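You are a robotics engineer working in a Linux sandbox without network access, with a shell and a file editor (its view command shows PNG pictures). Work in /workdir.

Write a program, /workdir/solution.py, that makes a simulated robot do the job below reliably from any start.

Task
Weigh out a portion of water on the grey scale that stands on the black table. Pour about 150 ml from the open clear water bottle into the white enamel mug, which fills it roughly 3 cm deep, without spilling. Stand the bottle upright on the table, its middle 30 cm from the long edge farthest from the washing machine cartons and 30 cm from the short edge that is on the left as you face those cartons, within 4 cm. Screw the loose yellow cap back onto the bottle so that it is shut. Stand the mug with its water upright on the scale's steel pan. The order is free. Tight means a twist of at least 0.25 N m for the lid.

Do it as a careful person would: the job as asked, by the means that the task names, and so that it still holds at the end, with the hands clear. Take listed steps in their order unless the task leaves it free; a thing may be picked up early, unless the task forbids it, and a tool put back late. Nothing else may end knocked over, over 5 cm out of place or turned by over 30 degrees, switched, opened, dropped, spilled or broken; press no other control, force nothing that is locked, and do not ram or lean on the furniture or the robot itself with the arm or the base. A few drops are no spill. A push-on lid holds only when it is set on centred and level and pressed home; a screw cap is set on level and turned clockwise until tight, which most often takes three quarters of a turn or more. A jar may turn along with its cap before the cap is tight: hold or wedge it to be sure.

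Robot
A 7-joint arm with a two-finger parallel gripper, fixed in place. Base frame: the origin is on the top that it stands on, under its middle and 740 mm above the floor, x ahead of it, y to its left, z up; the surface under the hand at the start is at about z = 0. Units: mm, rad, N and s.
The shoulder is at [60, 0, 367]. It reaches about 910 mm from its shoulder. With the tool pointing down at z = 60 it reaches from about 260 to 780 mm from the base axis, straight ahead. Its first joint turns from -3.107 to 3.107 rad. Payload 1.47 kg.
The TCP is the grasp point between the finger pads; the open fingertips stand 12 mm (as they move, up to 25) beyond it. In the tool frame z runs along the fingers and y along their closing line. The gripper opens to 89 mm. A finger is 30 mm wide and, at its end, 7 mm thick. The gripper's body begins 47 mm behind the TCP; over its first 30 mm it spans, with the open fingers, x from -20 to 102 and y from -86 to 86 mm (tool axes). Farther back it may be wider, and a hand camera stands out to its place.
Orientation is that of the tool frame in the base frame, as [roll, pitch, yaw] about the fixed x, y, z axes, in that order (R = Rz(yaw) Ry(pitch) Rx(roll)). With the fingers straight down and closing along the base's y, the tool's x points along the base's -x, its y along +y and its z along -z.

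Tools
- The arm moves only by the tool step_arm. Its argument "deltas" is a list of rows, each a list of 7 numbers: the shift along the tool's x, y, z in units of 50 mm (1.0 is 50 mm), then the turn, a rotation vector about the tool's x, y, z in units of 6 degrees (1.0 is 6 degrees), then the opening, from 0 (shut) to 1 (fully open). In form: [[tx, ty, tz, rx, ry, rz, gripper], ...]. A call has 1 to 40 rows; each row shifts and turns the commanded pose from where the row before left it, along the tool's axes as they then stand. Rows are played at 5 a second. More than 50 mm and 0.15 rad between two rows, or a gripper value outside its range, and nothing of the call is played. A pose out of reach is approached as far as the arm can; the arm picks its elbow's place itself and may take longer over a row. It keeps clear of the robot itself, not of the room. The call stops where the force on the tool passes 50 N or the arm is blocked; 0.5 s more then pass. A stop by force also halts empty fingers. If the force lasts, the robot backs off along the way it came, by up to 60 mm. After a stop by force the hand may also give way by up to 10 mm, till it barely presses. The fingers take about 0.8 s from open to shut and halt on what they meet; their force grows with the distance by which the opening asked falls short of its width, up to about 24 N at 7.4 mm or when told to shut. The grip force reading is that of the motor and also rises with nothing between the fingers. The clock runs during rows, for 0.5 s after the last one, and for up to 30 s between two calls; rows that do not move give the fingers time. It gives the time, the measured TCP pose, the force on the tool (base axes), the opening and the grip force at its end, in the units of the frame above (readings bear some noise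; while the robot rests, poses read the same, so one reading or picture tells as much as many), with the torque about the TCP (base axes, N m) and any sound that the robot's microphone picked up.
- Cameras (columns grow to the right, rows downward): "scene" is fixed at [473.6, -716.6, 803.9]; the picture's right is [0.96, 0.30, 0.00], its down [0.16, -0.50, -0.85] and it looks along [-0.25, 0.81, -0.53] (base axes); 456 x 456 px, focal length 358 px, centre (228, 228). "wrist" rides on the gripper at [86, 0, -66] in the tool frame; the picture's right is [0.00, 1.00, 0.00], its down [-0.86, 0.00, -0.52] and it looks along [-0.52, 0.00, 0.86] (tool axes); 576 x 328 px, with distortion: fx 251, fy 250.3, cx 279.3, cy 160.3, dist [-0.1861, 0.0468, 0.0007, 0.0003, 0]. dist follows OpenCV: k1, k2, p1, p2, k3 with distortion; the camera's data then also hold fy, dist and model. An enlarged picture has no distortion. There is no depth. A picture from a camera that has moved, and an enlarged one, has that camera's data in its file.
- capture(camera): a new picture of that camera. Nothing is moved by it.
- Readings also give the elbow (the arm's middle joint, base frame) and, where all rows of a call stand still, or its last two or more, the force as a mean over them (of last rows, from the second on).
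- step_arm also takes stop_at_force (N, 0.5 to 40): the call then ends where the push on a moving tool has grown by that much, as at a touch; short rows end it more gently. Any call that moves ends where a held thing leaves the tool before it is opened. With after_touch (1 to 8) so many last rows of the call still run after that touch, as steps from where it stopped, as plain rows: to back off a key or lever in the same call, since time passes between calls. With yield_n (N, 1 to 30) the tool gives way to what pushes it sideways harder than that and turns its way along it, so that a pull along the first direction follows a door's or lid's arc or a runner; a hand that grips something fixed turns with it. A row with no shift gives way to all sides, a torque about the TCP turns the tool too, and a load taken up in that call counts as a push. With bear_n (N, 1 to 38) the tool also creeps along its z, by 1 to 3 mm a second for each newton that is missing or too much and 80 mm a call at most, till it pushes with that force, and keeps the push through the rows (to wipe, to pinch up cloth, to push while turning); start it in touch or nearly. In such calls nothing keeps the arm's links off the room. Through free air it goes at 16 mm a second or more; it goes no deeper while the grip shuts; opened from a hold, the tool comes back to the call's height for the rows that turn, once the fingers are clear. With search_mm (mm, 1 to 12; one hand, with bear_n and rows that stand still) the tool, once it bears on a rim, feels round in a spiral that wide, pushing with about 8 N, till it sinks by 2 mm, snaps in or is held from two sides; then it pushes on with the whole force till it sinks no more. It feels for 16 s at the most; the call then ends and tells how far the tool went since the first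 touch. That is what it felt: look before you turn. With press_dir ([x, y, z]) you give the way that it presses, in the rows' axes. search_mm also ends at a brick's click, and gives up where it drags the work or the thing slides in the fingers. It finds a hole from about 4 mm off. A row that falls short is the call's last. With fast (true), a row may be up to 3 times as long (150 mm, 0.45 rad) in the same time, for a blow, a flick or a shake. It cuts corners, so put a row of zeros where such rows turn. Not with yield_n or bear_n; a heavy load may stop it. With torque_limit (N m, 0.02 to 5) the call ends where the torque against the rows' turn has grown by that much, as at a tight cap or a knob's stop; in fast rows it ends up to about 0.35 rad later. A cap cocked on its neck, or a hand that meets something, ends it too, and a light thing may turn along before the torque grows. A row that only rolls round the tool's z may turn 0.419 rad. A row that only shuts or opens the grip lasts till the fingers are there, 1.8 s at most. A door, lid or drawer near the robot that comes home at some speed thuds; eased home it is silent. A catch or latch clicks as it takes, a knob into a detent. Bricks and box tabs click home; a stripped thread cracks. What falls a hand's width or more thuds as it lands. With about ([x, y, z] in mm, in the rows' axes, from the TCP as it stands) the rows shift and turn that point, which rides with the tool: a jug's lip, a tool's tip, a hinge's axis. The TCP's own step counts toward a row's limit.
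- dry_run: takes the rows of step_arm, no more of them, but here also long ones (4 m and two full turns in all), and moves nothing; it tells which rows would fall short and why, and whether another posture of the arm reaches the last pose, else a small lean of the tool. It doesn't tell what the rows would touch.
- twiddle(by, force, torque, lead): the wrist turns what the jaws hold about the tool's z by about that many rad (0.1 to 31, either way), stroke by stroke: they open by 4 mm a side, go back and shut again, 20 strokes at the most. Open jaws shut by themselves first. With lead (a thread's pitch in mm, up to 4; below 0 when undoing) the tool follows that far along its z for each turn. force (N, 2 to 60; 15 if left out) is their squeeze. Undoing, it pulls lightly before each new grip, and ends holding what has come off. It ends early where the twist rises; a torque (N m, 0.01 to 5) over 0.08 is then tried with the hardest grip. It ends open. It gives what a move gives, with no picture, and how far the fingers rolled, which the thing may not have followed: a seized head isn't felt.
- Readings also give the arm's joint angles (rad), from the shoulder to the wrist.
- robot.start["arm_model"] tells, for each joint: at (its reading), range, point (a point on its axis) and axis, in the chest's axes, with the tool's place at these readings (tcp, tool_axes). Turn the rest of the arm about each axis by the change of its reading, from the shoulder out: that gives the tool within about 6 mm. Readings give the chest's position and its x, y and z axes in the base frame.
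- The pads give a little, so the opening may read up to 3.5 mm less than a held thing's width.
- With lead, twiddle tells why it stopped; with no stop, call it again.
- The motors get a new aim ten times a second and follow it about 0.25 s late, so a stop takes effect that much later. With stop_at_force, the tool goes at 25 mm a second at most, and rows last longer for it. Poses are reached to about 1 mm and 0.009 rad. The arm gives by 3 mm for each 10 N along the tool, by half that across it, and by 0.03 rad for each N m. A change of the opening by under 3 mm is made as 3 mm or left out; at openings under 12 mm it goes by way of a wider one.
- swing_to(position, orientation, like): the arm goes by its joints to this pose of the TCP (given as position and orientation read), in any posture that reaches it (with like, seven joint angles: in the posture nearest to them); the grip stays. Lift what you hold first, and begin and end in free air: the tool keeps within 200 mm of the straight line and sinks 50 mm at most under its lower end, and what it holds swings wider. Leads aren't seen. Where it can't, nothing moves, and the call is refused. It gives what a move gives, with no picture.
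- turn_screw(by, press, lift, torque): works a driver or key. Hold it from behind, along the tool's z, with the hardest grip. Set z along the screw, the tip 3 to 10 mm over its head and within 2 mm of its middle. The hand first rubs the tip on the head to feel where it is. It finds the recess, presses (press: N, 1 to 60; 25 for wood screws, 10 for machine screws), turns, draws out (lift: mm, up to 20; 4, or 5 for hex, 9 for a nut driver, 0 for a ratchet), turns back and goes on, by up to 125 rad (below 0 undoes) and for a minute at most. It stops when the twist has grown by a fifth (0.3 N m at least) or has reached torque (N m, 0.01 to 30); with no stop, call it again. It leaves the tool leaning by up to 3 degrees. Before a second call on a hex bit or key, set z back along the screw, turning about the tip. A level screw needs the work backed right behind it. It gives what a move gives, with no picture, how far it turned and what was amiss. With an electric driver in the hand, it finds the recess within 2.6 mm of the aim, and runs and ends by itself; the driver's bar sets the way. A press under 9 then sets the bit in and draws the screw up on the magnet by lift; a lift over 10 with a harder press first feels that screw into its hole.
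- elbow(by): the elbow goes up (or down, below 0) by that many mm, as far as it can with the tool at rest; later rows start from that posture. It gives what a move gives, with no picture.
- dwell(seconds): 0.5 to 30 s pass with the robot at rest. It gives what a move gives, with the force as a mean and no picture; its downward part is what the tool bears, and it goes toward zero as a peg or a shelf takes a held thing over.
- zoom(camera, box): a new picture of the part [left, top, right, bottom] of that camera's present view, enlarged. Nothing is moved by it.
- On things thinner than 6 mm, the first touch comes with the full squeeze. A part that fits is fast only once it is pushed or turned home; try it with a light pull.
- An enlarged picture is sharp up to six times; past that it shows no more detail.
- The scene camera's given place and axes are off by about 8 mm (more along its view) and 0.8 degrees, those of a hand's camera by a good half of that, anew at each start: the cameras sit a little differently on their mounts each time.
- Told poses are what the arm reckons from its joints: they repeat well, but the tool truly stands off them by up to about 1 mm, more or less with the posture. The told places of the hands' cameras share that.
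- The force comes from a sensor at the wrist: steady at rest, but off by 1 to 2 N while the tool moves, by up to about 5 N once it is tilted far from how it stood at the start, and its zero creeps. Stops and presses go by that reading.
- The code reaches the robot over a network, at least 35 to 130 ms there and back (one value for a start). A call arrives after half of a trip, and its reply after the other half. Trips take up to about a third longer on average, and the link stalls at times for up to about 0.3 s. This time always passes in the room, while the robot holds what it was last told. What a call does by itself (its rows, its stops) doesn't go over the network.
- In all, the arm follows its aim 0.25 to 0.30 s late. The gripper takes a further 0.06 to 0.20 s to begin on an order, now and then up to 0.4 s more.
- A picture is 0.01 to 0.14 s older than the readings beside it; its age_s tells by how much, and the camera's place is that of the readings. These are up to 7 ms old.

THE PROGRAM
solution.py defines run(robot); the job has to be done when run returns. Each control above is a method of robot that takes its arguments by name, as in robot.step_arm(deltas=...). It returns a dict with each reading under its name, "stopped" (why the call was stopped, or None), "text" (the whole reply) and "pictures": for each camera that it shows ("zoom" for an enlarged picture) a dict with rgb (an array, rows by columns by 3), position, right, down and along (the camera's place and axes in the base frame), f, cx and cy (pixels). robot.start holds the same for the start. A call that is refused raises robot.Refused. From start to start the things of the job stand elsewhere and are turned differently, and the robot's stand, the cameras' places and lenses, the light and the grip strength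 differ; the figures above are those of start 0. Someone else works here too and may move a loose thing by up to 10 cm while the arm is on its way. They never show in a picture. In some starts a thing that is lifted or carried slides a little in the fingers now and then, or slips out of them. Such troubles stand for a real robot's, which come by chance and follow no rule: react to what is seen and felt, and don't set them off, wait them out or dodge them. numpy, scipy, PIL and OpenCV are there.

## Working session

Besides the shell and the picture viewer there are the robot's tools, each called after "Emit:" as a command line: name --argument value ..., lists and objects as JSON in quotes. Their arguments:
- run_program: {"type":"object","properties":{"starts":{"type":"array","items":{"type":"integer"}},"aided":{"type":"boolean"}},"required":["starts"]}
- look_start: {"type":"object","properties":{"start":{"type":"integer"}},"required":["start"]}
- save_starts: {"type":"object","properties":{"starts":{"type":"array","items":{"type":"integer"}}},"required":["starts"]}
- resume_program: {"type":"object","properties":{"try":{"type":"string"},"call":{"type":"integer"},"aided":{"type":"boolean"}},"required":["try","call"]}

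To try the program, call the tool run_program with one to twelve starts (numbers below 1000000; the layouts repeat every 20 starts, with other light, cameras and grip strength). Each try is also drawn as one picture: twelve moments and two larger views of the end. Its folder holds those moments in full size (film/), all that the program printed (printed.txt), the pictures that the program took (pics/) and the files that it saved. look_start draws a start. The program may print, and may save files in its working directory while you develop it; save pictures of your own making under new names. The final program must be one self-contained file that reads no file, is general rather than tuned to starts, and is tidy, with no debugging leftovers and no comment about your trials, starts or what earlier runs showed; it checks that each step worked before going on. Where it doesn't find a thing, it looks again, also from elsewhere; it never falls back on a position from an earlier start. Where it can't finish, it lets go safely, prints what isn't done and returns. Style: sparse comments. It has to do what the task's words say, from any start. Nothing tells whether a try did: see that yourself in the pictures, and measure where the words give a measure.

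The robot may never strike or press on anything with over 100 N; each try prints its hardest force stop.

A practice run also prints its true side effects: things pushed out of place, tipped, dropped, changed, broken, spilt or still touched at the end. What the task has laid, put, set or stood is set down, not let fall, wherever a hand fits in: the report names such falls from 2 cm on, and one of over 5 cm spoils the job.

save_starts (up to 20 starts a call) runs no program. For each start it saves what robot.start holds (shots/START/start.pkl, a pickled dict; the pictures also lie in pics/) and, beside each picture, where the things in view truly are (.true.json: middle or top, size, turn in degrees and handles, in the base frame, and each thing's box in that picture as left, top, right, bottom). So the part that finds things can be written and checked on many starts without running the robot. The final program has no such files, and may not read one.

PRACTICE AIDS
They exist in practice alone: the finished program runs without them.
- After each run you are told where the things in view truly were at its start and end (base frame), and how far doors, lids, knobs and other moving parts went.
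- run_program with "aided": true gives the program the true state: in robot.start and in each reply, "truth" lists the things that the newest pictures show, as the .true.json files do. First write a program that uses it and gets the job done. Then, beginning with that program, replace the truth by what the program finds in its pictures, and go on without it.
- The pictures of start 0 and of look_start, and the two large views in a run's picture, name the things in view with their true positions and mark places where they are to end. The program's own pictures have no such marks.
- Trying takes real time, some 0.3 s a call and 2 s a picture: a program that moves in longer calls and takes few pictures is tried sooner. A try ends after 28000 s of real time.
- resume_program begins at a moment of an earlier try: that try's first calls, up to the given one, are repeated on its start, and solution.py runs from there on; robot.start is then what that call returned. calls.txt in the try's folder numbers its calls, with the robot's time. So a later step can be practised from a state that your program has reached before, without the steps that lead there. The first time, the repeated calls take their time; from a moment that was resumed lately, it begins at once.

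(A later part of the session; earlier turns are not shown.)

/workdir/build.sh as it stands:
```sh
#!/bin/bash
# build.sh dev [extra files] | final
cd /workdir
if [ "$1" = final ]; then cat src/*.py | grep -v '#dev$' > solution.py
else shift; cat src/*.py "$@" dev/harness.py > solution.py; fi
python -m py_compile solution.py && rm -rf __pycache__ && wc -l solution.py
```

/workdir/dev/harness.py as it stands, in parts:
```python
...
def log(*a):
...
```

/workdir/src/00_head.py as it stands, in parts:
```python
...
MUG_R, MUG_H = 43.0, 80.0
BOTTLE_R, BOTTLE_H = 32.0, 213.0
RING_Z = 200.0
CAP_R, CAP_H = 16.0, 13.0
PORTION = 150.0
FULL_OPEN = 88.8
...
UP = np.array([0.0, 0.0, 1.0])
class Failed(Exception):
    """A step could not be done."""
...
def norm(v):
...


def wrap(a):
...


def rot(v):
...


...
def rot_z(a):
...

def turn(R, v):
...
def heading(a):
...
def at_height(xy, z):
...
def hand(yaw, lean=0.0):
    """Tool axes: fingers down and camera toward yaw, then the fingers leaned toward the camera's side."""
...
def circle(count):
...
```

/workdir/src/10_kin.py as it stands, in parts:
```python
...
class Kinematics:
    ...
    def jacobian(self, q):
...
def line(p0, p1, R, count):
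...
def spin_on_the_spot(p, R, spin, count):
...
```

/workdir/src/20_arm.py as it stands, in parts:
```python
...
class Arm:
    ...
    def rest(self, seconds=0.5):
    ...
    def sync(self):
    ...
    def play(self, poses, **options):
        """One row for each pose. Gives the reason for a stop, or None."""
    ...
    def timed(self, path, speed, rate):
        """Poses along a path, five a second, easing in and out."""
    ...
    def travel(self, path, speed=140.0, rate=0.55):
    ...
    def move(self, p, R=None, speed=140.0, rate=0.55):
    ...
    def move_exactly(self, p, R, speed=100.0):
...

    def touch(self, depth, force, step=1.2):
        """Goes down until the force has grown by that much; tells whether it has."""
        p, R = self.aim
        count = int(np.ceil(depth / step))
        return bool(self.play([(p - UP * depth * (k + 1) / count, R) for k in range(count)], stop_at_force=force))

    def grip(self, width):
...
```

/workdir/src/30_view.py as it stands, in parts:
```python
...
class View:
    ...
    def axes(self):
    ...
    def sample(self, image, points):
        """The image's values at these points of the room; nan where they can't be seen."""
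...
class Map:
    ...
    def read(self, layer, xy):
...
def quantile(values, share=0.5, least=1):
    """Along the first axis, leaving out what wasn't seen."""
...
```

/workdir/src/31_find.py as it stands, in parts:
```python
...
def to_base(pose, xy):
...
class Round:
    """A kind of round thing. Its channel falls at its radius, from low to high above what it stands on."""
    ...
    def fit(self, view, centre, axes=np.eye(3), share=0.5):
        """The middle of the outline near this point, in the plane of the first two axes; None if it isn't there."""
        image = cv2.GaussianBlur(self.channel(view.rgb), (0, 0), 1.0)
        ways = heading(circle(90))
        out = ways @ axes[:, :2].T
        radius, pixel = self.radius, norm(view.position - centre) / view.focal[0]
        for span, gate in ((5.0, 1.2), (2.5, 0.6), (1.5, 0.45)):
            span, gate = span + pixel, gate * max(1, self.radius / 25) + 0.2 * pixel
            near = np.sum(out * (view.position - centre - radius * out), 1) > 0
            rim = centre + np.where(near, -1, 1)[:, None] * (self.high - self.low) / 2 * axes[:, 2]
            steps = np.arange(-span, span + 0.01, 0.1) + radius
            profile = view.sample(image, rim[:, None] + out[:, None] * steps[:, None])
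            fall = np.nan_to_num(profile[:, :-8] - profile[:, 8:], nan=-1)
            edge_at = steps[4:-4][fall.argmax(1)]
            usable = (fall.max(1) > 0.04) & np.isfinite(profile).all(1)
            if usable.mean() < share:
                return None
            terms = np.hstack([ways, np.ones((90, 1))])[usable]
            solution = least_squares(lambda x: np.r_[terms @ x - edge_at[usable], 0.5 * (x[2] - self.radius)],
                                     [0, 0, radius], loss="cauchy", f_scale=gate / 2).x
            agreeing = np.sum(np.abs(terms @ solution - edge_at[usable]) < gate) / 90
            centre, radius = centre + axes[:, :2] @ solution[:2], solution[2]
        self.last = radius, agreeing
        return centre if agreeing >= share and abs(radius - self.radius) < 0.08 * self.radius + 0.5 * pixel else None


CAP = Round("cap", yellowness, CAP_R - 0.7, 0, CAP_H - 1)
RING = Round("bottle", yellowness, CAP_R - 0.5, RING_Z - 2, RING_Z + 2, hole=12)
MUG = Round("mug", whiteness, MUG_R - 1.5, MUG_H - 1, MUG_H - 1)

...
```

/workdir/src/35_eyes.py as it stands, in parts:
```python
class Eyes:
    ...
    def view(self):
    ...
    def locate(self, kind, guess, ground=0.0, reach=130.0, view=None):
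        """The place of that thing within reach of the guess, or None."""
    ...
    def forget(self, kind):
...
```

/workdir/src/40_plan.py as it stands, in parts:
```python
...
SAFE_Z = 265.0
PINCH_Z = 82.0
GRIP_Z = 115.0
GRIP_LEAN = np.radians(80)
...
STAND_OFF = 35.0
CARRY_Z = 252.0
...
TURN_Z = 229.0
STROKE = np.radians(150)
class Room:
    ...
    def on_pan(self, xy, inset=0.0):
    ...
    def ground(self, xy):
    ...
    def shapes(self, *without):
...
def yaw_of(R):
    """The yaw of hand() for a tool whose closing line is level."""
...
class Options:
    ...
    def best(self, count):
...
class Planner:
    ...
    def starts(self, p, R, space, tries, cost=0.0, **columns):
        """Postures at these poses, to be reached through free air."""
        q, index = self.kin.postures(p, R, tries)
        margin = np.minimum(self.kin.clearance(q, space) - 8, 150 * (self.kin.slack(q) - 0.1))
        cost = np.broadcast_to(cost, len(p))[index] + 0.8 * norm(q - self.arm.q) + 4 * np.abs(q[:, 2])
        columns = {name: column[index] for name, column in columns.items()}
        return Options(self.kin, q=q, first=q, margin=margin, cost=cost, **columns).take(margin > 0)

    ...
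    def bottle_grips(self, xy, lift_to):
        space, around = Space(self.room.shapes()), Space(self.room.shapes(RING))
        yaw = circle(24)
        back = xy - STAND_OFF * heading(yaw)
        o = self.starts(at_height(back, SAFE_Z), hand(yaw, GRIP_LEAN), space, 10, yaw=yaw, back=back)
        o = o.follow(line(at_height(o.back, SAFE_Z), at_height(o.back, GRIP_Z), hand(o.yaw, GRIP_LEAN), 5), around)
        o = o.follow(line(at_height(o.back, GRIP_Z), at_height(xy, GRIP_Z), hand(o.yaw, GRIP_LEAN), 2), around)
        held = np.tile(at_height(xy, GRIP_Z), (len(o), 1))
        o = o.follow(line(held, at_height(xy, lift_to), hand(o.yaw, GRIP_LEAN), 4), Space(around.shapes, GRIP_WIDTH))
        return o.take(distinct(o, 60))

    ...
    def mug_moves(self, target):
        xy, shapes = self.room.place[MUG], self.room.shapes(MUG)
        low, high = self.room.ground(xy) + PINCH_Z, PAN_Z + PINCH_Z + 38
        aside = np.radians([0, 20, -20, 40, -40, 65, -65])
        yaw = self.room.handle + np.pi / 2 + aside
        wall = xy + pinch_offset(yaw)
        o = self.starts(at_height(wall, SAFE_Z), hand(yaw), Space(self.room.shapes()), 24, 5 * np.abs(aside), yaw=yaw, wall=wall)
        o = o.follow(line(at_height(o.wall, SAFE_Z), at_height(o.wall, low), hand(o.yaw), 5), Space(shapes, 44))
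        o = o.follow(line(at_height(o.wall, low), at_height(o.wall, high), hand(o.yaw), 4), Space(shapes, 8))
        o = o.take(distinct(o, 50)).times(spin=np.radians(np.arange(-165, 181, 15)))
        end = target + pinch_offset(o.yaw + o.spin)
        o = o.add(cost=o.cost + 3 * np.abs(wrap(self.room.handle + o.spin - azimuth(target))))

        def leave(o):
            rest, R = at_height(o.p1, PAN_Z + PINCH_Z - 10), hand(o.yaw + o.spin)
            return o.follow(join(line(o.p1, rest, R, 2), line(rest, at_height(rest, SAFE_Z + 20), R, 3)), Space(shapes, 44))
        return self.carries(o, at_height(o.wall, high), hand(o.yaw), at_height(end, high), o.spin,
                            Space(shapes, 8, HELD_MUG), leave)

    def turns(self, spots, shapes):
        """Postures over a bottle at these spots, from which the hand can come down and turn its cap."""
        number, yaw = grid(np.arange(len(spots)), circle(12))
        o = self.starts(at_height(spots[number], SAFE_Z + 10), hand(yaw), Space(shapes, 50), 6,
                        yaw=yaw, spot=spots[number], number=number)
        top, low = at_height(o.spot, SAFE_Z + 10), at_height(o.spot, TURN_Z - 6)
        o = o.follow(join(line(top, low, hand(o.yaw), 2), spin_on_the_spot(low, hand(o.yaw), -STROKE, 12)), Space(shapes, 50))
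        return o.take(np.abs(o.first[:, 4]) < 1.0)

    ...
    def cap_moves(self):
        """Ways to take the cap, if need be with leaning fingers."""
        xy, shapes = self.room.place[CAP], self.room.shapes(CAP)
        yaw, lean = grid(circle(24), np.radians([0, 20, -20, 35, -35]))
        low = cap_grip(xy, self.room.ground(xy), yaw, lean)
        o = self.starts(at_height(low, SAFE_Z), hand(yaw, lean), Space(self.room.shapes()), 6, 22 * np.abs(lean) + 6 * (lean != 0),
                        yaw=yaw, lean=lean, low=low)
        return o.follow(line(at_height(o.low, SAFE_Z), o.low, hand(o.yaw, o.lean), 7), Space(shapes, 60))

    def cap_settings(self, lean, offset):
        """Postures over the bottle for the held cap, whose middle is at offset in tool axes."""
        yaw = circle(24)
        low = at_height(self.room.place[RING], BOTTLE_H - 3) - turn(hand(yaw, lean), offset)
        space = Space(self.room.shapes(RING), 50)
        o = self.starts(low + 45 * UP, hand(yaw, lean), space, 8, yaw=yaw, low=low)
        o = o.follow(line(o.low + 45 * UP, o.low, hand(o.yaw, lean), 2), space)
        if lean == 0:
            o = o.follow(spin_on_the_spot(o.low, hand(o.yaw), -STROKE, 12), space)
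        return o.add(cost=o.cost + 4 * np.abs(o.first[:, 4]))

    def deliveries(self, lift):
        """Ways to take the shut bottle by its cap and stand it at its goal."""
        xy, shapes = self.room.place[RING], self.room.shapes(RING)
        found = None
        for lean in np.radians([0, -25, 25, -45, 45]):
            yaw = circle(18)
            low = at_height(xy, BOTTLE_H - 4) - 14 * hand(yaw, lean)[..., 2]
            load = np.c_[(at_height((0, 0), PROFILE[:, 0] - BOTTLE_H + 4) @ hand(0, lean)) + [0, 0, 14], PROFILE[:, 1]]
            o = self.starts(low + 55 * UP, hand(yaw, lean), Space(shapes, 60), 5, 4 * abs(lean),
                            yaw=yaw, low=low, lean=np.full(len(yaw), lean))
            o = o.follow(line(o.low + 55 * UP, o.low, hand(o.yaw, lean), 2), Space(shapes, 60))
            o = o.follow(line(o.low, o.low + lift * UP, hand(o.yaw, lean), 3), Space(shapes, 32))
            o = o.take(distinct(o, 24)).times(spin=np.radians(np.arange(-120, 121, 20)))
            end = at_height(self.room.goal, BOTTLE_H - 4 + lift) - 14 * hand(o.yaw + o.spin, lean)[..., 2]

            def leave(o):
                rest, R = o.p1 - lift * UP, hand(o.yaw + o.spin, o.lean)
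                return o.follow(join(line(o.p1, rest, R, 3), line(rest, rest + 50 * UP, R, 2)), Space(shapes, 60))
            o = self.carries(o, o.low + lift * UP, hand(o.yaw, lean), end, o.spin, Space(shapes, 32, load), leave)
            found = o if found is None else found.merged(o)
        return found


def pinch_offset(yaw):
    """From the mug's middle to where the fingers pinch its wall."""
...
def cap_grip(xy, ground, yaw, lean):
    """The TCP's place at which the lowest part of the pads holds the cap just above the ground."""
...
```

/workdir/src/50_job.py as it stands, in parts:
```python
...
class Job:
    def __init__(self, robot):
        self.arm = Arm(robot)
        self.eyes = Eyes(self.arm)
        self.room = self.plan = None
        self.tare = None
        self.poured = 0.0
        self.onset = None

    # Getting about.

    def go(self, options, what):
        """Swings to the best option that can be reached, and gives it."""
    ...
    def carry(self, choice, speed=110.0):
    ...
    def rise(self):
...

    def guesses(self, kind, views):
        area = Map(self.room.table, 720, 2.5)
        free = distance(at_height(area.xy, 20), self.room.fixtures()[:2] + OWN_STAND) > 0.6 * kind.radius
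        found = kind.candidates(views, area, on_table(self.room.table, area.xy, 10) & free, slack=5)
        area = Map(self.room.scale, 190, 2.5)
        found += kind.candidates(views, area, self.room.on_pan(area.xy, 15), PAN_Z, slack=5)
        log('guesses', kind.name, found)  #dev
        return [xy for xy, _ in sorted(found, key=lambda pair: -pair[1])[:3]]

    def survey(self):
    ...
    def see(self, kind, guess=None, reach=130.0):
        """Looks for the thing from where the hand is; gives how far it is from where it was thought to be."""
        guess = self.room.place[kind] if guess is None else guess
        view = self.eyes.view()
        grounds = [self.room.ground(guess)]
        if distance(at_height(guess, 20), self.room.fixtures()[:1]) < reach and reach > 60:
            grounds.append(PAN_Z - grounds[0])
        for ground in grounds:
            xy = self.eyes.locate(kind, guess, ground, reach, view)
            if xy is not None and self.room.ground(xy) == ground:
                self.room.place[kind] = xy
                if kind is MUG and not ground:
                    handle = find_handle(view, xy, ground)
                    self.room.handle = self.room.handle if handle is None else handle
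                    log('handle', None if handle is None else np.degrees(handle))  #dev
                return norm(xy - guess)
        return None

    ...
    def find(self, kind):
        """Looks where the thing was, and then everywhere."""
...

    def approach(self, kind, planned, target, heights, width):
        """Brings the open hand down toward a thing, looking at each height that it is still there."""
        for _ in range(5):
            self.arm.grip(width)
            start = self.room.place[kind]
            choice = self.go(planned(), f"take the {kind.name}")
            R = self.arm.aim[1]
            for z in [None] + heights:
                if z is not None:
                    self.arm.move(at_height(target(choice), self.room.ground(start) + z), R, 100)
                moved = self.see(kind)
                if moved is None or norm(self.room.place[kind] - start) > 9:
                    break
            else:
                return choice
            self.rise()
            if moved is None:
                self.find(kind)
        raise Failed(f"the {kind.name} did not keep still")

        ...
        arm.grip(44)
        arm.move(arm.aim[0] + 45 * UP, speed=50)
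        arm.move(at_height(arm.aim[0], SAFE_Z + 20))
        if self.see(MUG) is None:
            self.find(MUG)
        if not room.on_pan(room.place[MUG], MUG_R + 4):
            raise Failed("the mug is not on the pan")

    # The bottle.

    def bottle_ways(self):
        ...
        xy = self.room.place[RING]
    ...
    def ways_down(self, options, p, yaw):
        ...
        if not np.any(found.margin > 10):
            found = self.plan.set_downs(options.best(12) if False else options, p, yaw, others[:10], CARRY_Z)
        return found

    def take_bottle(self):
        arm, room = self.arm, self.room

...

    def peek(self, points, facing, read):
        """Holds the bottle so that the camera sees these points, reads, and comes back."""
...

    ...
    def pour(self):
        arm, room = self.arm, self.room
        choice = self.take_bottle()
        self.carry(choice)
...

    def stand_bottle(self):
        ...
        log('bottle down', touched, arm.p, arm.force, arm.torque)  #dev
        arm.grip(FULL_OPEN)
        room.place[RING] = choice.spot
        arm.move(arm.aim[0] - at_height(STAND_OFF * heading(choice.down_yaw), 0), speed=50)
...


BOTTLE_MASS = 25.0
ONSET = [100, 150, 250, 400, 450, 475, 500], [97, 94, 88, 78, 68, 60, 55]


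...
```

```bash
cd /workdir && python - <<'E'
import re
s=open('src/31_find.py').read()
s=s.replace('''        self.last = radius, agreeing
''','''        self.last = radius, agreeing  #dev
''')
s=s.replace('''

CAP = Round("cap"''','''
    def gone(self, view, xy, ground):
        """Whether the picture shows that the thing has left that place."""
        inner, outer = (view.sample(self.channel(view.rgb), at_height(xy + r * heading(circle(60)), ground + self.z))
                        for r in (self.radius - 1.5, self.radius + 3))
        log('  there', self.name, np.isfinite(inner).sum(), quantile(inner), quantile(inner - outer))  #dev
        if self.channel is yellowness:
            return bool(quantile(inner, least=10) < 0.25)
        return bool(quantile(inner - outer, least=10) < 0.06)


CAP = Round("cap"''')
s=s.replace('''MUG = Round("mug"''','''CAPPED = Round("bottle", yellowness, CAP_R - 0.7, RING_Z - 2, SHUT_H - 1)
MUG = Round("mug"''')
open('src/31_find.py','w').write(s)
s=open('src/00_head.py').read()
s=s.replace("RING_Z = 200.0\n","RING_Z, SHUT_H = 200.0, 217.0\n")
open('src/00_head.py','w').write(s)

s=open('src/50_job.py').read()
a=s.index('    def approach(self'); b=s.index('    # The bottle.')
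s=s[:a]+'''    def gone(self, kind):
        xy = self.room.place[kind]
        return self.looks(kind).gone(self.eyes.view(), xy, self.room.ground(xy))

    def approach(self, kind, planned, steps, width, measured=0):
        """Brings the hand to a thing step by step, looking after each that it is still there.
        After the first few steps, its place is measured anew."""
        arm = self.arm
        for _ in range(5):
            if width is not None:
                arm.grip(width)
            start = self.room.place[kind]
            choice = self.go(planned(), f"get at the {kind.name}")
            R = hand(choice.yaw, choice.lean)
            for k in range(len(steps(choice)) + 1):
                if k and arm.feel(steps(choice)[k - 1], R):
                    break
                if k > measured:
                    if self.gone(kind):
                        break
                elif self.see(kind) is None or norm(self.room.place[kind] - start) > 9:
                    break
            else:
                return choice
            log('approach broken off', kind.name, k)  #dev
            self.find(kind)
        raise Failed(f"the hand could not get at the {kind.name}")

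    def take(self, kind, width, lift):
        """Shuts the fingers on a thing and lifts it a little; gives its weight in grams."""
        arm = self.arm
        empty = arm.rest(1.2)
        arm.grip(0)
        log('gripped', kind.name, arm.width, arm.force - empty, arm.torque)  #dev
        self.eyes.forget(self.looks(kind))
        if abs(arm.width - width) > 5:
            raise Failed(f"the {kind.name} is not between the fingers")
        self.held = kind
        arm.move(arm.aim[0] + lift * UP, speed=30)
        weight = (empty - arm.rest(1.2))[2] / GRAM
        log('held', kind.name, arm.width, weight, arm.torque)  #dev
        if abs(arm.width - width) > 5:
            raise Failed(f"the {kind.name} slipped out of the fingers")
        return weight

    def release(self, width):
        self.arm.grip(width)
        self.held = None

    # The mug.

    def mug_to_scale(self):
        arm, room = self.arm, self.room
        target = to_base(room.scale, (0, -20))

        def steps(choice):
            xy = room.place[MUG]
            return at_height(xy + pinch_offset(choice.yaw), room.ground(xy) + PINCH_Z + np.array([68, 32, 0]))
        choice = self.approach(MUG, lambda: self.plan.mug_moves(target), steps, 44, 1)
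        if self.take(MUG, 7, 14) < 70:
            raise Failed("the mug is not in the hand")
        self.eyes.view()  #dev
        arm.move(at_height(arm.aim[0], choice.p1[2]), speed=80)
        self.carry(choice)
        room.place[MUG], room.handle = target, room.handle + choice.spin
        arm.move(arm.aim[0] - 12 * UP, speed=50)
        touched = arm.touch(50, 2.5)
        log('mug down', touched, arm.p, arm.force, arm.width)  #dev
        self.release(44)
        arm.move(arm.aim[0] + 45 * UP, speed=50)
        arm.move(at_height(arm.aim[0], SAFE_Z + 20))
        if self.see(MUG) is None:
            self.find(MUG)

'''+s[b:]
a=s.index('    def take_bottle(self'); b=s.index('    def peek(self')
s=s[:a]+'''    def take_bottle(self, planned):
        arm, room = self.arm, self.room

        def steps(choice):
            xy = room.place[RING]
            return at_height(xy - STAND_OFF * heading(choice.yaw), np.array([228, 198, 168, 140, GRIP_Z]))
        choice = self.approach(RING, planned, steps, FULL_OPEN)
        arm.move(at_height(room.place[RING], GRIP_Z), speed=50)
        self.water = self.take(RING, 61, 10) - BOTTLE_MASS
        self.eyes.view()  #dev
        arm.move(at_height(arm.aim[0], CARRY_Z), speed=90)
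        return choice

'''+s[b:]
s=s.replace("choice = self.take_bottle()","choice = self.take_bottle(self.bottle_ways)")
s=s.replace("options.best(12) if False else options","options")
s=s.replace("0.00981","GRAM")
s=s.replace('''        arm.grip(FULL_OPEN)
        room.place[RING] = choice.spot''','''        self.release(FULL_OPEN)
        room.place[RING] = choice.spot''')
s=s.replace('''        self.onset = None

''','''        self.onset = None
        self.held = None
        self.cap_on = self.tight = False

''',1)
s=s.replace('''    def guesses(self, kind, views):
''','''    def looks(self, kind):
        return CAPPED if kind is RING and self.cap_on else kind

    def guesses(self, kind, views):
        kind = self.looks(kind)
''')
s=s.replace("xy = self.eyes.locate(kind, guess, ground, reach, view)","xy = self.eyes.locate(self.looks(kind), guess, ground, reach, view)")
a=s.index('\n\nBOTTLE_MASS =')
s=s[:a]+'''
    # The cap.

    def take_cap(self):
        """Gives the lean of the fingers and the place of the cap's lower face in tool axes."""
        arm, room = self.arm, self.room

        def steps(choice):
            xy = room.place[CAP]
            return cap_grip(xy, room.ground(xy), choice.yaw, choice.lean) + np.array([[90], [50], [20]]) * UP
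        choice = self.approach(CAP, self.plan.cap_moves, steps, 60, 1)
        xy = room.place[CAP]
        arm.move_exactly(steps(choice)[-1] - 20 * UP, hand(choice.yaw, choice.lean), 40)
        offset = (at_height(xy, room.ground(xy)) - arm.p) @ arm.R * [1, 0, 1]
        log('cap offset', offset, arm.p, choice.lean)  #dev
        self.take(CAP, 31, 10)
        del room.place[CAP]
        self.eyes.view()  #dev
        self.rise()
        return choice.lean, offset

    def set_cap_on(self):
        arm, room = self.arm, self.room
        lean, offset = self.take_cap()

        def steps(choice):
            return at_height(room.place[RING], BOTTLE_H + np.array([30, 14])) - hand(choice.yaw, lean) @ offset
        choice = self.approach(RING, lambda: self.plan.cap_settings(lean, offset), steps, None, 1)
        R = hand(choice.yaw, lean)
        arm.move_exactly(at_height(room.place[RING], BOTTLE_H + 3) - R @ offset, R, 30)
        touched = arm.touch(16, 3)
        log('cap set', touched, arm.p + arm.R @ offset, arm.force, arm.torque)  #dev
        self.eyes.view()  #dev
        self.cap_on = True
        if lean:
            self.release(50)
            self.rise()
            self.grip_cap()

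    def grip_cap(self):
        def steps(choice):
            return at_height(self.room.place[RING], np.array([250, TURN_Z]))
        self.approach(RING, lambda: self.plan.turns(self.room.place[RING][None], self.room.shapes(RING)), steps, 50)
        self.arm.grip(0)

    def screw(self):
        """Turns the gripped cap down, stroke by stroke, until it sinks no more."""
        arm = self.arm
        arm.sync()
        start, top = hand(yaw_of(arm.R)), arm.p[2]
        for stroke in range(6):
            if stroke:
                arm.grip(0)
            p, R = arm.aim
            stopped = arm.play([(p, rot_z(-a) @ R) for a in np.linspace(0, STROKE, 14)[1:]], bear_n=5, torque_limit=0.15)
            torque = arm.torque
            arm.sync()
            sunk = p[2] - arm.p[2]
            log('stroke', stopped, arm.p, round(sunk, 2), torque, arm.force, arm.width)  #dev
            self.release(50)
            back = wrap(yaw_of(start) - yaw_of(arm.R) - STROKE / 2) + STROKE / 2
            arm.travel(spin_on_the_spot(arm.p[None], rot_z(-back)[None] @ start, back, 8), rate=0.7)
            if stroke and sunk < 0.3 and top - arm.p[2] > 2:
                break
        self.room.place[RING] = arm.p[:2]

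    def tighten(self):
        """Pins the bottle to the table with the fingertips on its cap, so that it can't turn along, and twists."""
        arm = self.arm
        R = hand(yaw_of(arm.aim[1]))
        arm.move_exactly(at_height(self.room.place[RING], SHUT_H + 31), R)
        arm.grip(14)
        if not arm.touch(12, 2):
            raise Failed("the cap is not on the bottle")
        log('cap top', arm.p)  #dev
        arm.move(arm.aim[0] + UP)
        arm.rest(2)
        zero = np.r_[arm.force, 1000 * arm.torque]
        J = arm.kin.jacobian(arm.q[None])[2][0]
        give = J / JOINT_STIFFNESS @ J.T + np.diag([0.15, 0.15, 0.31, 3e-5, 3e-5, 0])

        def step(shift):
            p, R = arm.aim
            if arm.play([(p + t * shift[:3], rot(t * shift[3:]) @ R) for t in ((0.5, 1) if shift[5] else (0.5, 1, 1, 1))]):
                raise Failed("the hand was stopped on the cap")
            wrench = np.r_[arm.force, 1000 * arm.torque] - zero
            log('  press', arm.p, np.degrees(arm.R[:2, 2]), arm.width, wrench)  #dev
            return wrench

        def press(wrench, push, twist=0.0):
            error = (wrench - [0, 0, push, 0, 0, 0]) * [0.7, 0.7, 1, 0.7, 0.7, 0]
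            shift = give @ error + np.r_[0, 0, 0, 4.3e-5 * error[3:5], 0]
            return step(np.r_[shift[:5], -twist])
        wrench, twist = step(np.array([0, 0, -1.0, 0, 0, 0])), 0.0
        for push in (5, 12, 20, 28, 36, 42, 42):
            wrench = press(wrench, push)
        for _ in range(14):
            wrench = press(wrench, 42, 0.07)
            twist = max(twist, wrench[5] / 1000)
            if twist > 0.33:
                break
        for push in (28, 14, 0):
            wrench = press(wrench, push)
        arm.move(arm.aim[0] + 12 * UP, speed=30)
        arm.sync()
        self.rise()
        if twist < 0.28:
            raise Failed("the cap is not tight")
        self.tight = True

    def deliver(self):
        """Carries the shut bottle to its goal by the cap."""
        arm, room = self.arm, self.room

        def steps(choice):
            return at_height(room.place[RING], BOTTLE_H - 4 + np.array([28, 0])) - 14 * hand(choice.yaw, choice.lean)[:, 2]
        choice = self.approach(RING, lambda: self.plan.deliveries(30), steps, 60)
        if self.take(RING, 31, 10) < 40:
            self.cap_on = self.tight = False
            raise Failed("the cap came off the bottle")
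        arm.move(at_height(arm.aim[0], choice.p1[2]), speed=50)
        self.carry(choice, 90)
        room.place[RING] = room.goal
        arm.move(arm.aim[0] - 18 * UP, speed=40)
        touched = arm.touch(30, 2)
        log('delivered', touched, arm.p, arm.force)  #dev
        self.release(60)
        arm.move(arm.aim[0] + 50 * UP, speed=50)

    def work(self):
        if self.room is None:
            self.survey()
        room = self.room
        if not room.on_pan(room.place[MUG], MUG_R + 10):
            self.mug_to_scale()
        if self.poured < PORTION - 15:
            self.pour()
        if not self.cap_on:
            self.set_cap_on()
            self.screw()
        if not self.tight:
            self.tighten()
        if norm(room.place[RING] - room.mark) > 28:
            self.deliver()
        self.find(RING)
        log('end', room.place[RING], room.mark)  #dev


BOTTLE_MASS = 25.0
GRAM = 0.00981
JOINT_STIFFNESS = 1000 * np.array([1400, 1400, 700, 720, 500, 1000, 1000])
ONSET = [100, 150, 250, 400, 450, 475, 500], [97, 94, 88, 78, 68, 60, 55]


def run(robot):
    job = Job(robot)
    job.work()
'''
open('src/50_job.py','w').write(s)

s=open('src/20_arm.py').read()
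s=s.replace('''    def touch(self''','''    def feel(self, p, R):
        """Moves a short way with care; tells whether something was in the way."""
        far = norm(p - self.aim[0]) > 45
        return bool(self.play(self.timed((p, R), 90 if far else 25, 0.5), **({} if far else {"stop_at_force": 5})))

    def touch(self''')
open('src/20_arm.py','w').write(s)

s=open('src/40_plan.py').read()
s=s.replace("space, 10, yaw=yaw, back=back)","space, 10, yaw=yaw, back=back, lean=GRIP_LEAN)")
s=s.replace("yaw=yaw, wall=wall)","\n                        yaw=yaw, lean=0.0, wall=wall)").replace("np.abs(aside), \n","np.abs(aside),\n")
s=s.replace("yaw=yaw, spot=spots[number], number=number)","yaw=yaw, lean=0.0, spot=spots[number], number=number)")
s=s.replace("space, 8, yaw=yaw, low=low)","space, 8, yaw=yaw, lean=lean, low=low)")
s=s.replace("yaw=yaw, low=low, lean=np.full(len(yaw), lean))","yaw=yaw, lean=lean, low=low)")
s=s.replace("columns = {name: column[index] for name, column in columns.items()}","columns = {name: column[index] if np.ndim(column) else np.full(len(q), column) for name, column in columns.items()}")
s=s.replace("low = at_height(self.room.place[RING], BOTTLE_H - 3) - turn(hand(yaw, lean), offset)","low = at_height(self.room.place[RING], BOTTLE_H - 9) - turn(hand(yaw, lean), offset)")
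s=s.replace("o = self.starts(low + 45 * UP, hand(yaw, lean), space, 8","o = self.starts(low + 60 * UP, hand(yaw, lean), space, 8").replace("line(o.low + 45 * UP, o.low, hand(o.yaw, lean), 2), space)","line(o.low + 60 * UP, o.low, hand(o.yaw, lean), 2), space)")
open('src/40_plan.py','w').write(s)
E
./build.sh dev
```

```text
1690 solution.py
```

Emit:
run_program --starts '[0]'

```text
start 0: the program ran to its end; ended at 581 s after 409 calls; force stops 0; side effects: water/cap is still touched; picture: runs/025_start0/film.png
truly, at the start (base frame, mm): water bottle middle [573.0, 250.0, 107.0], turned -31.0 degrees; enamel mug middle [370.0, 77.0, 40.0], turned 83.0 degrees; shop scale pan top [250.0, 407.0, 105.0], turned 0.0 degrees; lid middle [490.0, 120.0, 7.0], turned 180.0 degrees
truly, at the end (base frame, mm): water bottle middle [547.0, 393.0, 107.0], turned 22.0 degrees; enamel mug middle [253.0, 400.0, 145.0], turned 71.0 degrees; lid middle [548.0, 393.0, 210.0], turned 129.0 degrees; shop scale tare button middle [310.0, 243.0, 64.0], slid to -0.0 (shut 0.0, open 2.0); shop scale middle [250.0, 387.0, 210.0], turned 0.0 degrees
truly, parts that move: shop scale tare button slides from 0 (shut) to 2 (open) mm: -0 at the start, -0 to -0 on the way, -0 at the end; orange gun tape guide turns from 0 (shut) to 38 (open) degrees: -0.2 at the start, -0.2 to -0.2 on the way, -0.2 at the end; orange gun roller turns from 0 (shut) to 360 (open) degrees: -0 at the start, -0 to -0 on the way, -0 at the end; orange gun hub turns from 0 (shut) to 360 (open) degrees: -0 at the start, -0 to -0 on the way, -0 at the end
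e "solution.py", line 1617, in tighten
    wrench = press(wrench, push)
  File "solution.py", line 1607, in press
    return step(np.r_[shift[:5], -twist])
  File "solution.py", line 1599, in step
    raise Failed("the hand was stopped on the cap")
<run_path>.Failed: the hand was stopped on the cap
```

```bash
cd /workdir; grep -v -e '  mount' -e guesses runs/025_start0/log.txt | tail -n +10 | sed 's/np.float64//g' | cut -c1-150 | head -150; ls runs/025_start0
```

```text
handle 81.0
room [248.   294.    -0.01] [251.   410.    -0.01] [548.52 392.43] [548.52 392.43] [array([-253.69,  198.05,    0.  ,  125.  ,  176.04,  101.55,   12.
locate mug [367.83  61.56] [364.83  60.06] 0.16 [366.46  60.93  79.  ] ((41.47920637194485), (0.9444444444444444))
handle 84.0
locate mug [367.13  61.41] [365.63  61.41] 0.2 [366.19  61.98  79.  ] ((41.02571933184165), (0.7777777777777778))
handle 81.0
  there mug 47 7.028294 0.38468266
  there mug 44 6.827915 0.24407244
gripped mug 8.9 [0.11 0.34 0.87] [ 0.25 -0.16 -0.01]
held mug 8.4 168.19571865443424 [-0.01 -0.01 -0.01]
mug down True [222.7 360.3 197.9] [-0.48 -0.52 -0.04] 8.4
locate mug [250.74 390.  ] [259.74 454.5 ] 0.13 None ((41.02571933184165), (0.7777777777777778))
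locate mug [250.74 390.  ] [306.24 447.  ] 0.1 None ((41.02571933184165), (0.7777777777777778))
locate mug [250.74 390.  ] [271.74 487.5 ] 0.11 None ((41.02571933184165), (0.7777777777777778))
locate mug [250.74 390.  ] [255.24 271.5 ] 0.07 None ((41.02571933184165), (0.7777777777777778))
locate mug [250.74 390.  ] [306.24 447.  ] 0.23 None ((41.02571933184165), (0.7777777777777778))
locate mug [250.74 390.  ] [331.74 370.5 ] 0.2 None ((41.02571933184165), (0.7777777777777778))
locate mug [250.74 390.  ] [121.74 394.5 ] 0.11 None ((41.02571933184165), (0.7777777777777778))
locate mug [250.74 390.  ] [363.24 325.5 ] 0.09 None ((41.02571933184165), (0.7777777777777778))
locate mug [250.74 390.  ] [247.74 385.5 ] 0.18 [247.9  384.89 184.  ] ((41.35377728491906), (1.0))
locate bottle [573.  249.5] [573. 248.] 0.58 None ((14.16395572135651), (0.5444444444444444))
locate bottle [573.  249.5] [601.5 360.5] 0.07 None ((15.043568947934466), (0.3111111111111111))
approach broken off bottle 0
locate bottle [573.  249.5] [573.  249.5] 0.52 [572.13 249.42 200.  ] ((15.776833486783238), (0.9444444444444444))
locate bottle [572.94 249.31] [572.94 247.81] 0.58 None ((14.145844697709968), (0.5444444444444444))
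locate bottle [572.94 249.31] [599.94 361.81] 0.08 None ((15.059315093148438), (0.35555555555555557))
approach broken off bottle 0
locate bottle [572.94 249.31] [572.94 249.31] 0.55 [573.42 249.06 200.  ] ((15.74291119154822), (1.0))
locate bottle [573.14 249.31] [573.14 247.81] 0.59 [573.14 247.63 200.  ] ((14.20873314874016), (0.5444444444444444))
  there bottle 60 0.9431306 1.4779646
  there bottle 60 1.1567385 1.7885051
  there bottle 60 1.2123958 1.6643739
  there bottle 60 1.0712284 0.32320195
  there bottle 60 0.58695006 0.18020266
gripped bottle 60.7 [ 0.37 -0.16  0.11] [-0.13  0.02 -0.09]
held bottle 60.7 432.2120285423038 [-0.16  0.   -0.09]
locate mug [247.9  384.89] [249.4  386.39] 0.35 [250.58 386.24 184.  ] ((40.49496371039545), (0.9555555555555556))
mug moved 2.998488245245485
tip 112.5 from 69.55759429153923 [-0.58  0.76 -3.31] [-0.51  0.8  -3.14] [-0.14  0.09  0.02]
  pour 275.2 70.4 -8 [-0.49  0.79 -3.22] [-0.19  0.17 -0.07] 60.7
  pour 276.6 71.2 -9 [-0.6   0.73 -3.22] [-0.18  0.17 -0.08] 60.7
  pour 278.0 72.0 -2 [-0.47  0.66 -3.15] [-0.2   0.17 -0.07] 60.7
  pour 279.4 72.8 -19 [-0.48  0.76 -3.32] [-0.18  0.17 -0.08] 60.7
  pour 280.9 73.6 -23 [-0.48  0.75 -3.35] [-0.16  0.17 -0.08] 60.7
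  pour 282.3 74.4 -23 [-0.53  0.67 -3.35] [-0.17  0.17 -0.1 ] 60.7
  pour 283.7 75.2 -18 [-0.56  0.82 -3.3 ] [-0.16  0.16 -0.09] 60.7
  pour 285.1 76.0 -24 [-0.51  0.8  -3.36] [-0.16  0.16 -0.08] 60.7
  pour 286.5 76.8 -20 [-0.49  0.75 -3.32] [-0.18  0.16 -0.09] 60.7
  pour 288.0 77.6 -26 [-0.49  0.77 -3.37] [-0.16  0.17 -0.09] 60.7
  pour 289.4 78.4 -20 [-0.43  0.91 -3.31] [-0.16  0.16 -0.06] 60.7
  pour 290.8 79.2 -23 [-0.46  0.81 -3.34] [-0.14  0.15 -0.08] 60.7
  pour 292.2 80.0 -11 [-0.46  0.76 -3.22] [-0.16  0.16 -0.08] 60.7
  pour 293.6 80.8 -4 [-0.45  0.76 -3.15] [-0.15  0.15 -0.06] 60.7
  pour 295.0 81.6 -3 [-0.49  0.75 -3.14] [-0.14  0.14 -0.09] 60.7
  pour 296.4 82.4 19 [-0.37  0.82 -2.92] [-0.18  0.14 -0.08] 60.7
  pour 297.8 82.4 37 [-0.36  0.83 -2.74] [-0.16  0.14 -0.07] 60.7
  pour 299.2 82.4 42 [-0.39  0.84 -2.69] [-0.15  0.14 -0.08] 60.7
  pour 300.7 82.4 48 [-0.37  0.83 -2.63] [-0.15  0.14 -0.06] 60.7
  pour 302.1 83.2 53 [-0.56  0.78 -2.58] [-0.15  0.13 -0.09] 60.7
  pour 303.5 84.0 53 [-0.44  0.85 -2.58] [-0.13  0.12 -0.06] 60.7
  pour 304.9 84.8 73 [-0.5   0.87 -2.38] [-0.15  0.12 -0.1 ] 60.7
  pour 306.3 84.8 81 [-0.5   0.87 -2.3 ] [-0.14  0.12 -0.08] 60.7
  pour 307.7 84.8 89 [-0.49  0.89 -2.23] [-0.13  0.11 -0.08] 60.7
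  pour 309.1 84.8 95 [-0.49  0.9  -2.17] [-0.15  0.11 -0.08] 60.7
  pour 310.5 84.8 100 [-0.51  0.89 -2.12] [-0.14  0.11 -0.09] 60.7
  pour 311.9 84.8 105 [-0.53  0.89 -2.07] [-0.14  0.12 -0.09] 60.7
  pour 313.3 84.8 108 [-0.53  0.89 -2.04] [-0.15  0.11 -0.08] 60.7
  pour 314.7 84.8 110 [-0.52  0.86 -2.02] [-0.15  0.11 -0.09] 60.7
  pour 316.1 85.2 112 [-0.51  0.89 -2.  ] [-0.15  0.11 -0.09] 60.7
tipped 85.15759429153918 124.28830873440951 129.45973496432214
locate mug [250.58 386.24] [249.08 386.24] 0.33 [250.6  386.29 184.  ] ((40.56771344237076), (0.8888888888888888))
mug moved 0.05839951136148625
tip 25.71169126559049 from 79.15759429153918 [-0.53  0.68 -2.16] [-0.46  0.82 -1.85] [-0.21  0.14  0.04]
  pour 349.1 79.6 -1 [-0.48  0.74 -1.86] [-0.16  0.13 -0.08] 60.7
  pour 350.5 80.0 -7 [-0.47  0.76 -1.92] [-0.17  0.13 -0.08] 60.7
  pour 351.9 80.4 -12 [-0.38  0.75 -1.96] [-0.17  0.13 -0.06] 60.7
  pour 353.3 80.8 -1 [-0.47  0.87 -1.85] [-0.18  0.13 -0.08] 60.7
  pour 354.7 81.2 -7 [-0.53  0.79 -1.91] [-0.16  0.13 -0.1 ] 60.7
  pour 356.1 81.6 -4 [-0.48  0.78 -1.88] [-0.18  0.13 -0.08] 60.7
  pour 357.6 82.0 -3 [-0.33  0.74 -1.87] [-0.18  0.13 -0.07] 60.7
  pour 358.9 82.4 -3 [-0.34  0.74 -1.87] [-0.18  0.13 -0.07] 60.7
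  pour 360.4 82.8 -8 [-0.46  0.74 -1.91] [-0.15  0.13 -0.1 ] 60.7
  pour 361.8 83.2 -6 [-0.41  0.69 -1.89] [-0.16  0.13 -0.07] 60.7
  pour 363.2 83.6 -8 [-0.44  0.65 -1.91] [-0.16  0.12 -0.08] 60.7
  pour 364.6 84.0 -14 [-0.37  0.69 -1.97] [-0.16  0.12 -0.07] 60.7
  pour 366.0 84.4 -7 [-0.33  0.65 -1.9 ] [-0.16  0.12 -0.07] 60.7
  pour 367.4 84.8 0 [-0.4   0.69 -1.83] [-0.18  0.12 -0.05] 60.7
  pour 368.8 84.8 -2 [-0.36  0.68 -1.85] [-0.19  0.12 -0.06] 60.7
  pour 370.2 85.2 -8 [-0.38  0.68 -1.91] [-0.16  0.12 -0.07] 60.7
  pour 371.6 85.6 -19 [-0.43  0.74 -2.01] [-0.16  0.12 -0.07] 60.7
  pour 373.0 86.0 -7 [-0.49  0.81 -1.89] [-0.15  0.11 -0.07] 60.7
  pour 374.5 86.4 -6 [-0.45  0.77 -1.88] [-0.15  0.11 -0.1 ] 60.7
  pour 375.9 86.8 10 [-0.41  0.69 -1.72] [-0.16  0.1  -0.08] 60.7
  pour 377.3 86.8 16 [-0.41  0.69 -1.66] [-0.17  0.1  -0.06] 60.7
tipped 86.75759429153929 43.792736832065366 46.8909276248726
bottle down True [546.8 393.4 118.6] [-0.97  0.68  0.94] [-0.19  0.01 -0.08]
locate bottle [548.52 392.43] [547.02 392.43] 0.59 None ((14.045176882124448), (0.5666666666666667))
locate bottle [548.52 392.43] [523.02 339.93] 0.08 None ((13.146983474941289), (0.4777777777777778))
locate bottle [548.52 392.43] [547.02 392.43] 0.51 [546.59 392.07 200.  ] ((15.592197409295656), (1.0))
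locate cap [489.75 119.4 ] [488.25 119.4 ] 0.44 [489.36 119.5    6.  ] ((15.28562495597309), (0.9777777777777777))
locate cap [489.74 119.43] [489.74 119.43] 0.34 [489.02 119.15   6.  ] ((15.035686562143852), (0.9888888888888889))
  there cap 60 1.4431658 1.2875072
  there cap 60 1.5643816 0.8287254
cap offset [-0.39  0.   25.5 ] [489.6 118.9  25.5] 0.0
gripped cap 31.7 [ 0.   -0.01  0.02] [ 0.03 -0.07  0.  ]
held cap 31.7 38.735983690112135 [ 0.02 -0.04  0.  ]
locate bottle [546.59 392.07] [548.09 393.57] 0.54 [546.86 392.62 200.  ] ((15.032329295920196), (0.7444444444444445))
locate bottle [546.7 392.3] [548.2 393.8] 0.46 [547.61 393.39 200.  ] ((14.28195065142772), (0.5777777777777777))
  there bottle 60 1.1984653 1.1154866
cap set True [547.97 392.99 206.6 ] [-0.64 -0.41  0.29] [ 0.01 -0.04  0.  ]
stroke None [548.5 392.7 230.7] 1.4 [0.01 0.07 0.03] [-0.27 -0.6   3.92] 31.7
stroke None [548.6 393.3 225.9] 4.7 [-0.01 -0.03  0.06] [-0.36 -0.77  5.35] 31.2
stroke None [547.7 393.3 221.6] 4.3 [ 0.1  -0.07  0.04] [-1.07 -0.3   6.5 ] 31.2
stroke None [547.4 393.2 218.3] 3.1 [ 0.14 -0.03  0.04] [-0.07  0.07  6.45] 30.7
stroke None [546.1 391.7 215.4] 2.7 [0.08 0.24 0.06] [-1.94 -1.01  4.7 ] 31.2
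stroke None [546.1 392.  213.7] 1.3 [0.09 0.09 0.04] [-1.35 -1.08  5.44] 31.2
cap top [546.9 391.3 241.9]
  press [547.2 391.4 241.9] [-0.29  0.27] 13.9 [ -0.03  -0.07   0.27   0.   -30.     0.  ]
  press [547.1 391.3 241.7] [-0.14  0.02] 13.9 [-0.02  0.43  4.93 30.    0.    0.  ]
  press [546.7 391.3 241.5] [0.08 0.21] 13.9 [  0.77   0.36  10.71  20.   -30.     0.  ]
  press [546.7 391.5 241.3] [0.03 0.19] 14.4 [ 0.14 -0.14 19.96  0.   10.   20.  ]
  press [546.7 391.2 241.2] [0.15 0.32] 14.9 [ 0.17 -0.15 27.01 20.   30.   10.  ]
  press [546.9 391.3 241.1] [0.08 0.21] 12.7 [ -0.29  -0.43  35.89 -20.    60.    20.  ]
  press [547.  391.2 241.1] [0.05 0.26] 12.5 [ -0.75  -0.32  42.15 -30.    40.     0.  ]
  press [547.  391.2 241.1] [-0.16  0.28] 12.5 [  0.    -0.12  41.77  10.   -70.    10.  ]
  press [546.8 391.3 241. ] [0.01 0.24] 12.5 [ -0.53  -0.61  42.66 -40.    20.   190.  ]
  press [546.6 391.2 241. ] [-0.08  0.19] 12.5 [  0.47  -0.41  41.86 -20.   -30.   210.  ]
  press [546.7 391.1 240.9] [-0.05  0.5 ] 12.5 [ -0.63  -0.61  42.56 -60.     0.   320.  ]
  press [546.6 390.9 240.9] [-0.23  0.45] 12.5 [ -0.43   0.79  40.56 -20.   -90.   290.  ]
  press [547.  391.4 240.9] [-0.08  0.43] 12.0 [ -1.13  -0.61  43.46 -50.   -20.   350.  ]
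  press [546.6 390.9 241.1] [-0.2   0.46] 12.0 [  0.94   1.59  27.94  20.   -90.   100.  ]
  press [546.6 391.2 241.2] [-0.07  0.37] 12.0 [  1.03   0.17  14.58   0.   -60.    10.  ]
Traceback (most recent call last):
  File "solution.py", line 1688, in run
    _run(robot)
    ~~~~^^^^^^^
  File "solution.py", line 1671, in run
    job.work()
    ~~~~~~~~^^
  File "solution.py", line 1656, in work
    self.tighten()
    ~~~~~~~~~~~~^^
  File "solution.py", line 1617, in tighten
    wrench = press(wrench, push)
  File "solution.py", line 1607, in press
    return step(np.r_[shift[:5], -twist])
  File "solution.py", line 1599, in step
    raise Failed("the hand was stopped on the cap")
<run_path>.Failed: the hand was stopped on the cap

calls.txt
film
film.png
keep_text_01.png
keep_text_02.png
keep_text_03.png
log.txt
pics
printed.txt
solution.py
```

View /workdir/runs/025_start0/film.png

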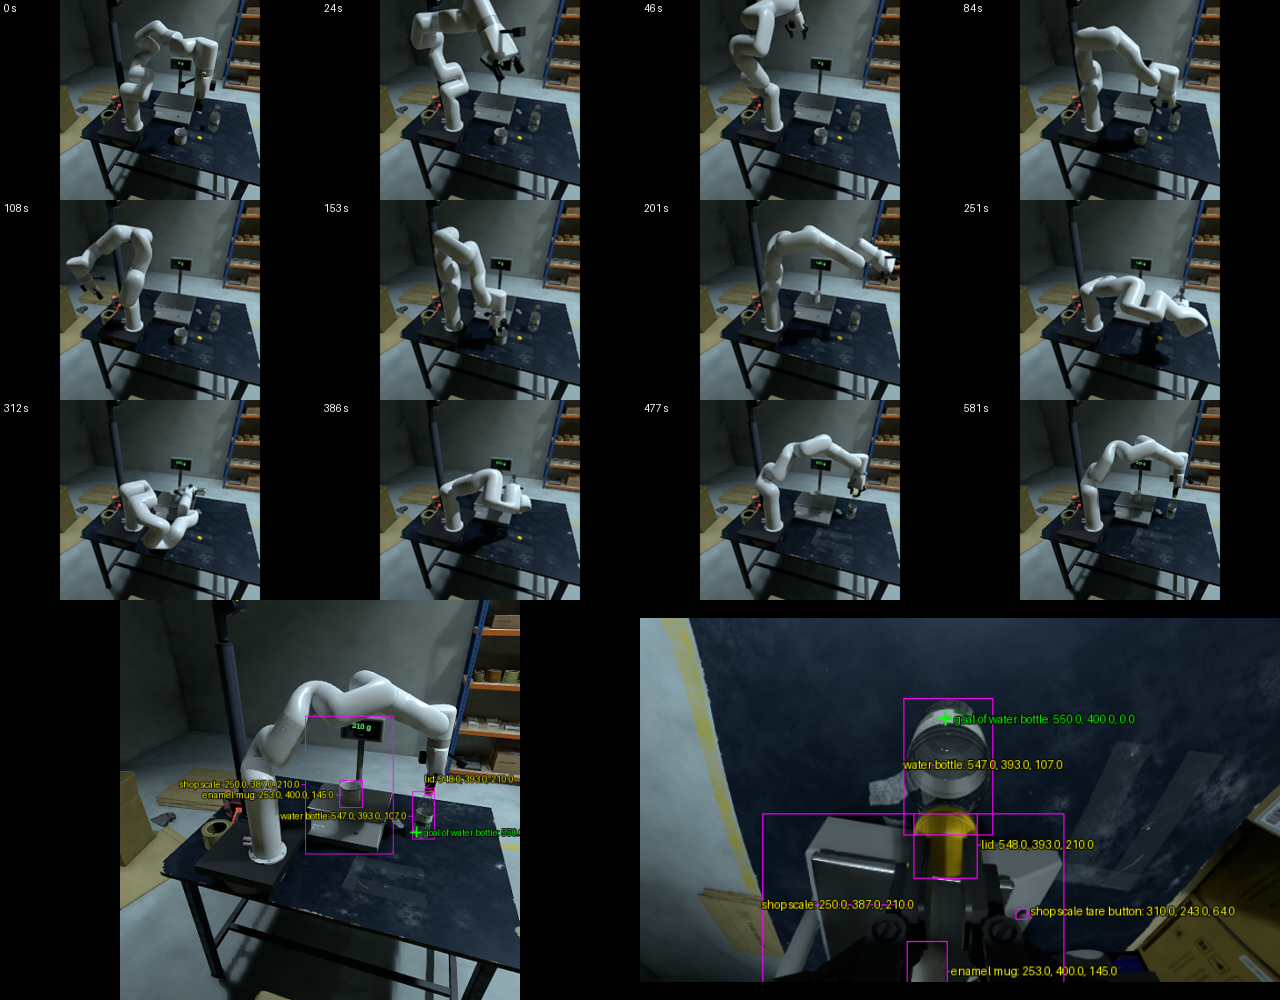

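```bash
cd /workdir/runs/025_start0 && grep -n -e capture -e zoom calls.txt | awk '{print $1}' | cut -d: -f2 | tr '\n' ' ' | cut -c1-600; echo; ls pics | grep png | tr '\n' ' ' | cut -c400-; tail -4 calls.txt; cat ../../dev/mk.py
```

```text
6 10 14 17 20 25 28 31 34 37 40 43 46 50 51 54 55 59 60 64 65 68 69 73 74 79 80 87 88 94 95 104 105 107 108 110 112 117 126 127 128 129 130 133 134 135 136 137 141 142 148 149 150 155 156 162 163 164 168 169 175 176 178 180 182 184 186 192 196 197 200 201 245 246 249 250 285 286 295 296 297 301 302 308 309 311 312 314 316 328 334 335 337 338 340 350 

103_wrist.png 104_zoom.png 111_wrist.png 112_zoom.png 123_wrist.png 124_zoom.png 126_wrist.png 127_zoom.png 130_wrist.png 132_wrist.png 138_wrist.png 149_wrist.png 150_zoom.png 151_zoom.png 152_zoom.png 153_zoom.png 156_wrist.png 157_zoom.png 158_zoom.png 159_zoom.png 160_zoom.png 164_wrist.png 165_zoom.png 172_wrist.png 173_zoom.png 174_zoom.png 180_wrist.png 181_zoom.png 188_wrist.png 189_zoom.png 190_zoom.png 194_wrist.png 195_zoom.png 202_wrist.png 203_zoom.png 205_wrist.png 207_wrist.png 209_wrist.png 212_wrist.png 214_wrist.png 220_wrist.png 225_wrist.png 226_zoom.png 229_wrist.png 230_zoom.png 279_wrist.png 280_zoom.png 283_wrist.png 284_zoom.png 322_wrist.png 323_zoom.png 333_wrist.png 334_zoom.png 335_zoom.png 339_wrist.png 340_zoom.png 346_wrist.png 347_zoom.png 349_wrist.png 350_zoom.png 353_wrist.png 355_wrist.png 367_wrist.png 374_wrist.png 375_zoom.png 377_wrist.png 378_zoom.png 380_wrist.png 390_wrist.png 
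406 577.4 s step_arm
407 578.8 s step_arm
408 580.1 s step_arm
409 581.2 s dwell
import sys, cv2, numpy as np
# mk.py out cols files...
out,cols=sys.argv[1],int(sys.argv[2]); ims=[cv2.imread(f) for f in sys.argv[3:]]
H=max(i.shape[0] for i in ims); W=max(i.shape[1] for i in ims)
ims=[cv2.copyMakeBorder(i,0,H-i.shape[0],0,W-i.shape[1],cv2.BORDER_CONSTANT) for i in ims]
while len(ims)%cols: ims.append(np.zeros_like(ims[0]))
cv2.imwrite(out,np.vstack([np.hstack(ims[r:r+cols]) for r in range(0,len(ims),cols)]))
```

```bash
cd /workdir && cat > dev/mk.py <<'E'
import sys, cv2, numpy as np, glob
# mk.py run cols width numbers-or-files...  -> /tmp/m.png
run,cols,W=sys.argv[1],int(sys.argv[2]),int(sys.argv[3])
d=glob.glob(f'/workdir/runs/{run}*')[0]
ims=[]
for a in sys.argv[4:]:
    f=glob.glob(f'{d}/pics/{int(a):03d}_*.png')[0] if a.isdigit() else glob.glob(f'{d}/{a}')[0]
    m=cv2.imread(f); m=cv2.resize(m,(W,int(m.shape[0]*W/m.shape[1])),interpolation=cv2.INTER_AREA)
    cv2.putText(m,a[-12:],(3,12),0,0.4,(0,255,255)); ims.append(m)
H=max(i.shape[0] for i in ims)
ims=[cv2.copyMakeBorder(i,0,H-i.shape[0]+2,0,2,cv2.BORDER_CONSTANT) for i in ims]
while len(ims)%cols: ims.append(np.zeros_like(ims[0]))
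cv2.imwrite('/tmp/m.png',np.vstack([np.hstack(ims[r:r+cols]) for r in range(0,len(ims),cols)]))
E
python dev/mk.py 025 3 430 138 149 156 172 173 220 225 226 229 367 375 378 keep_text_01.png keep_text_02.png keep_text_03.png
```

```text
(no output)
```

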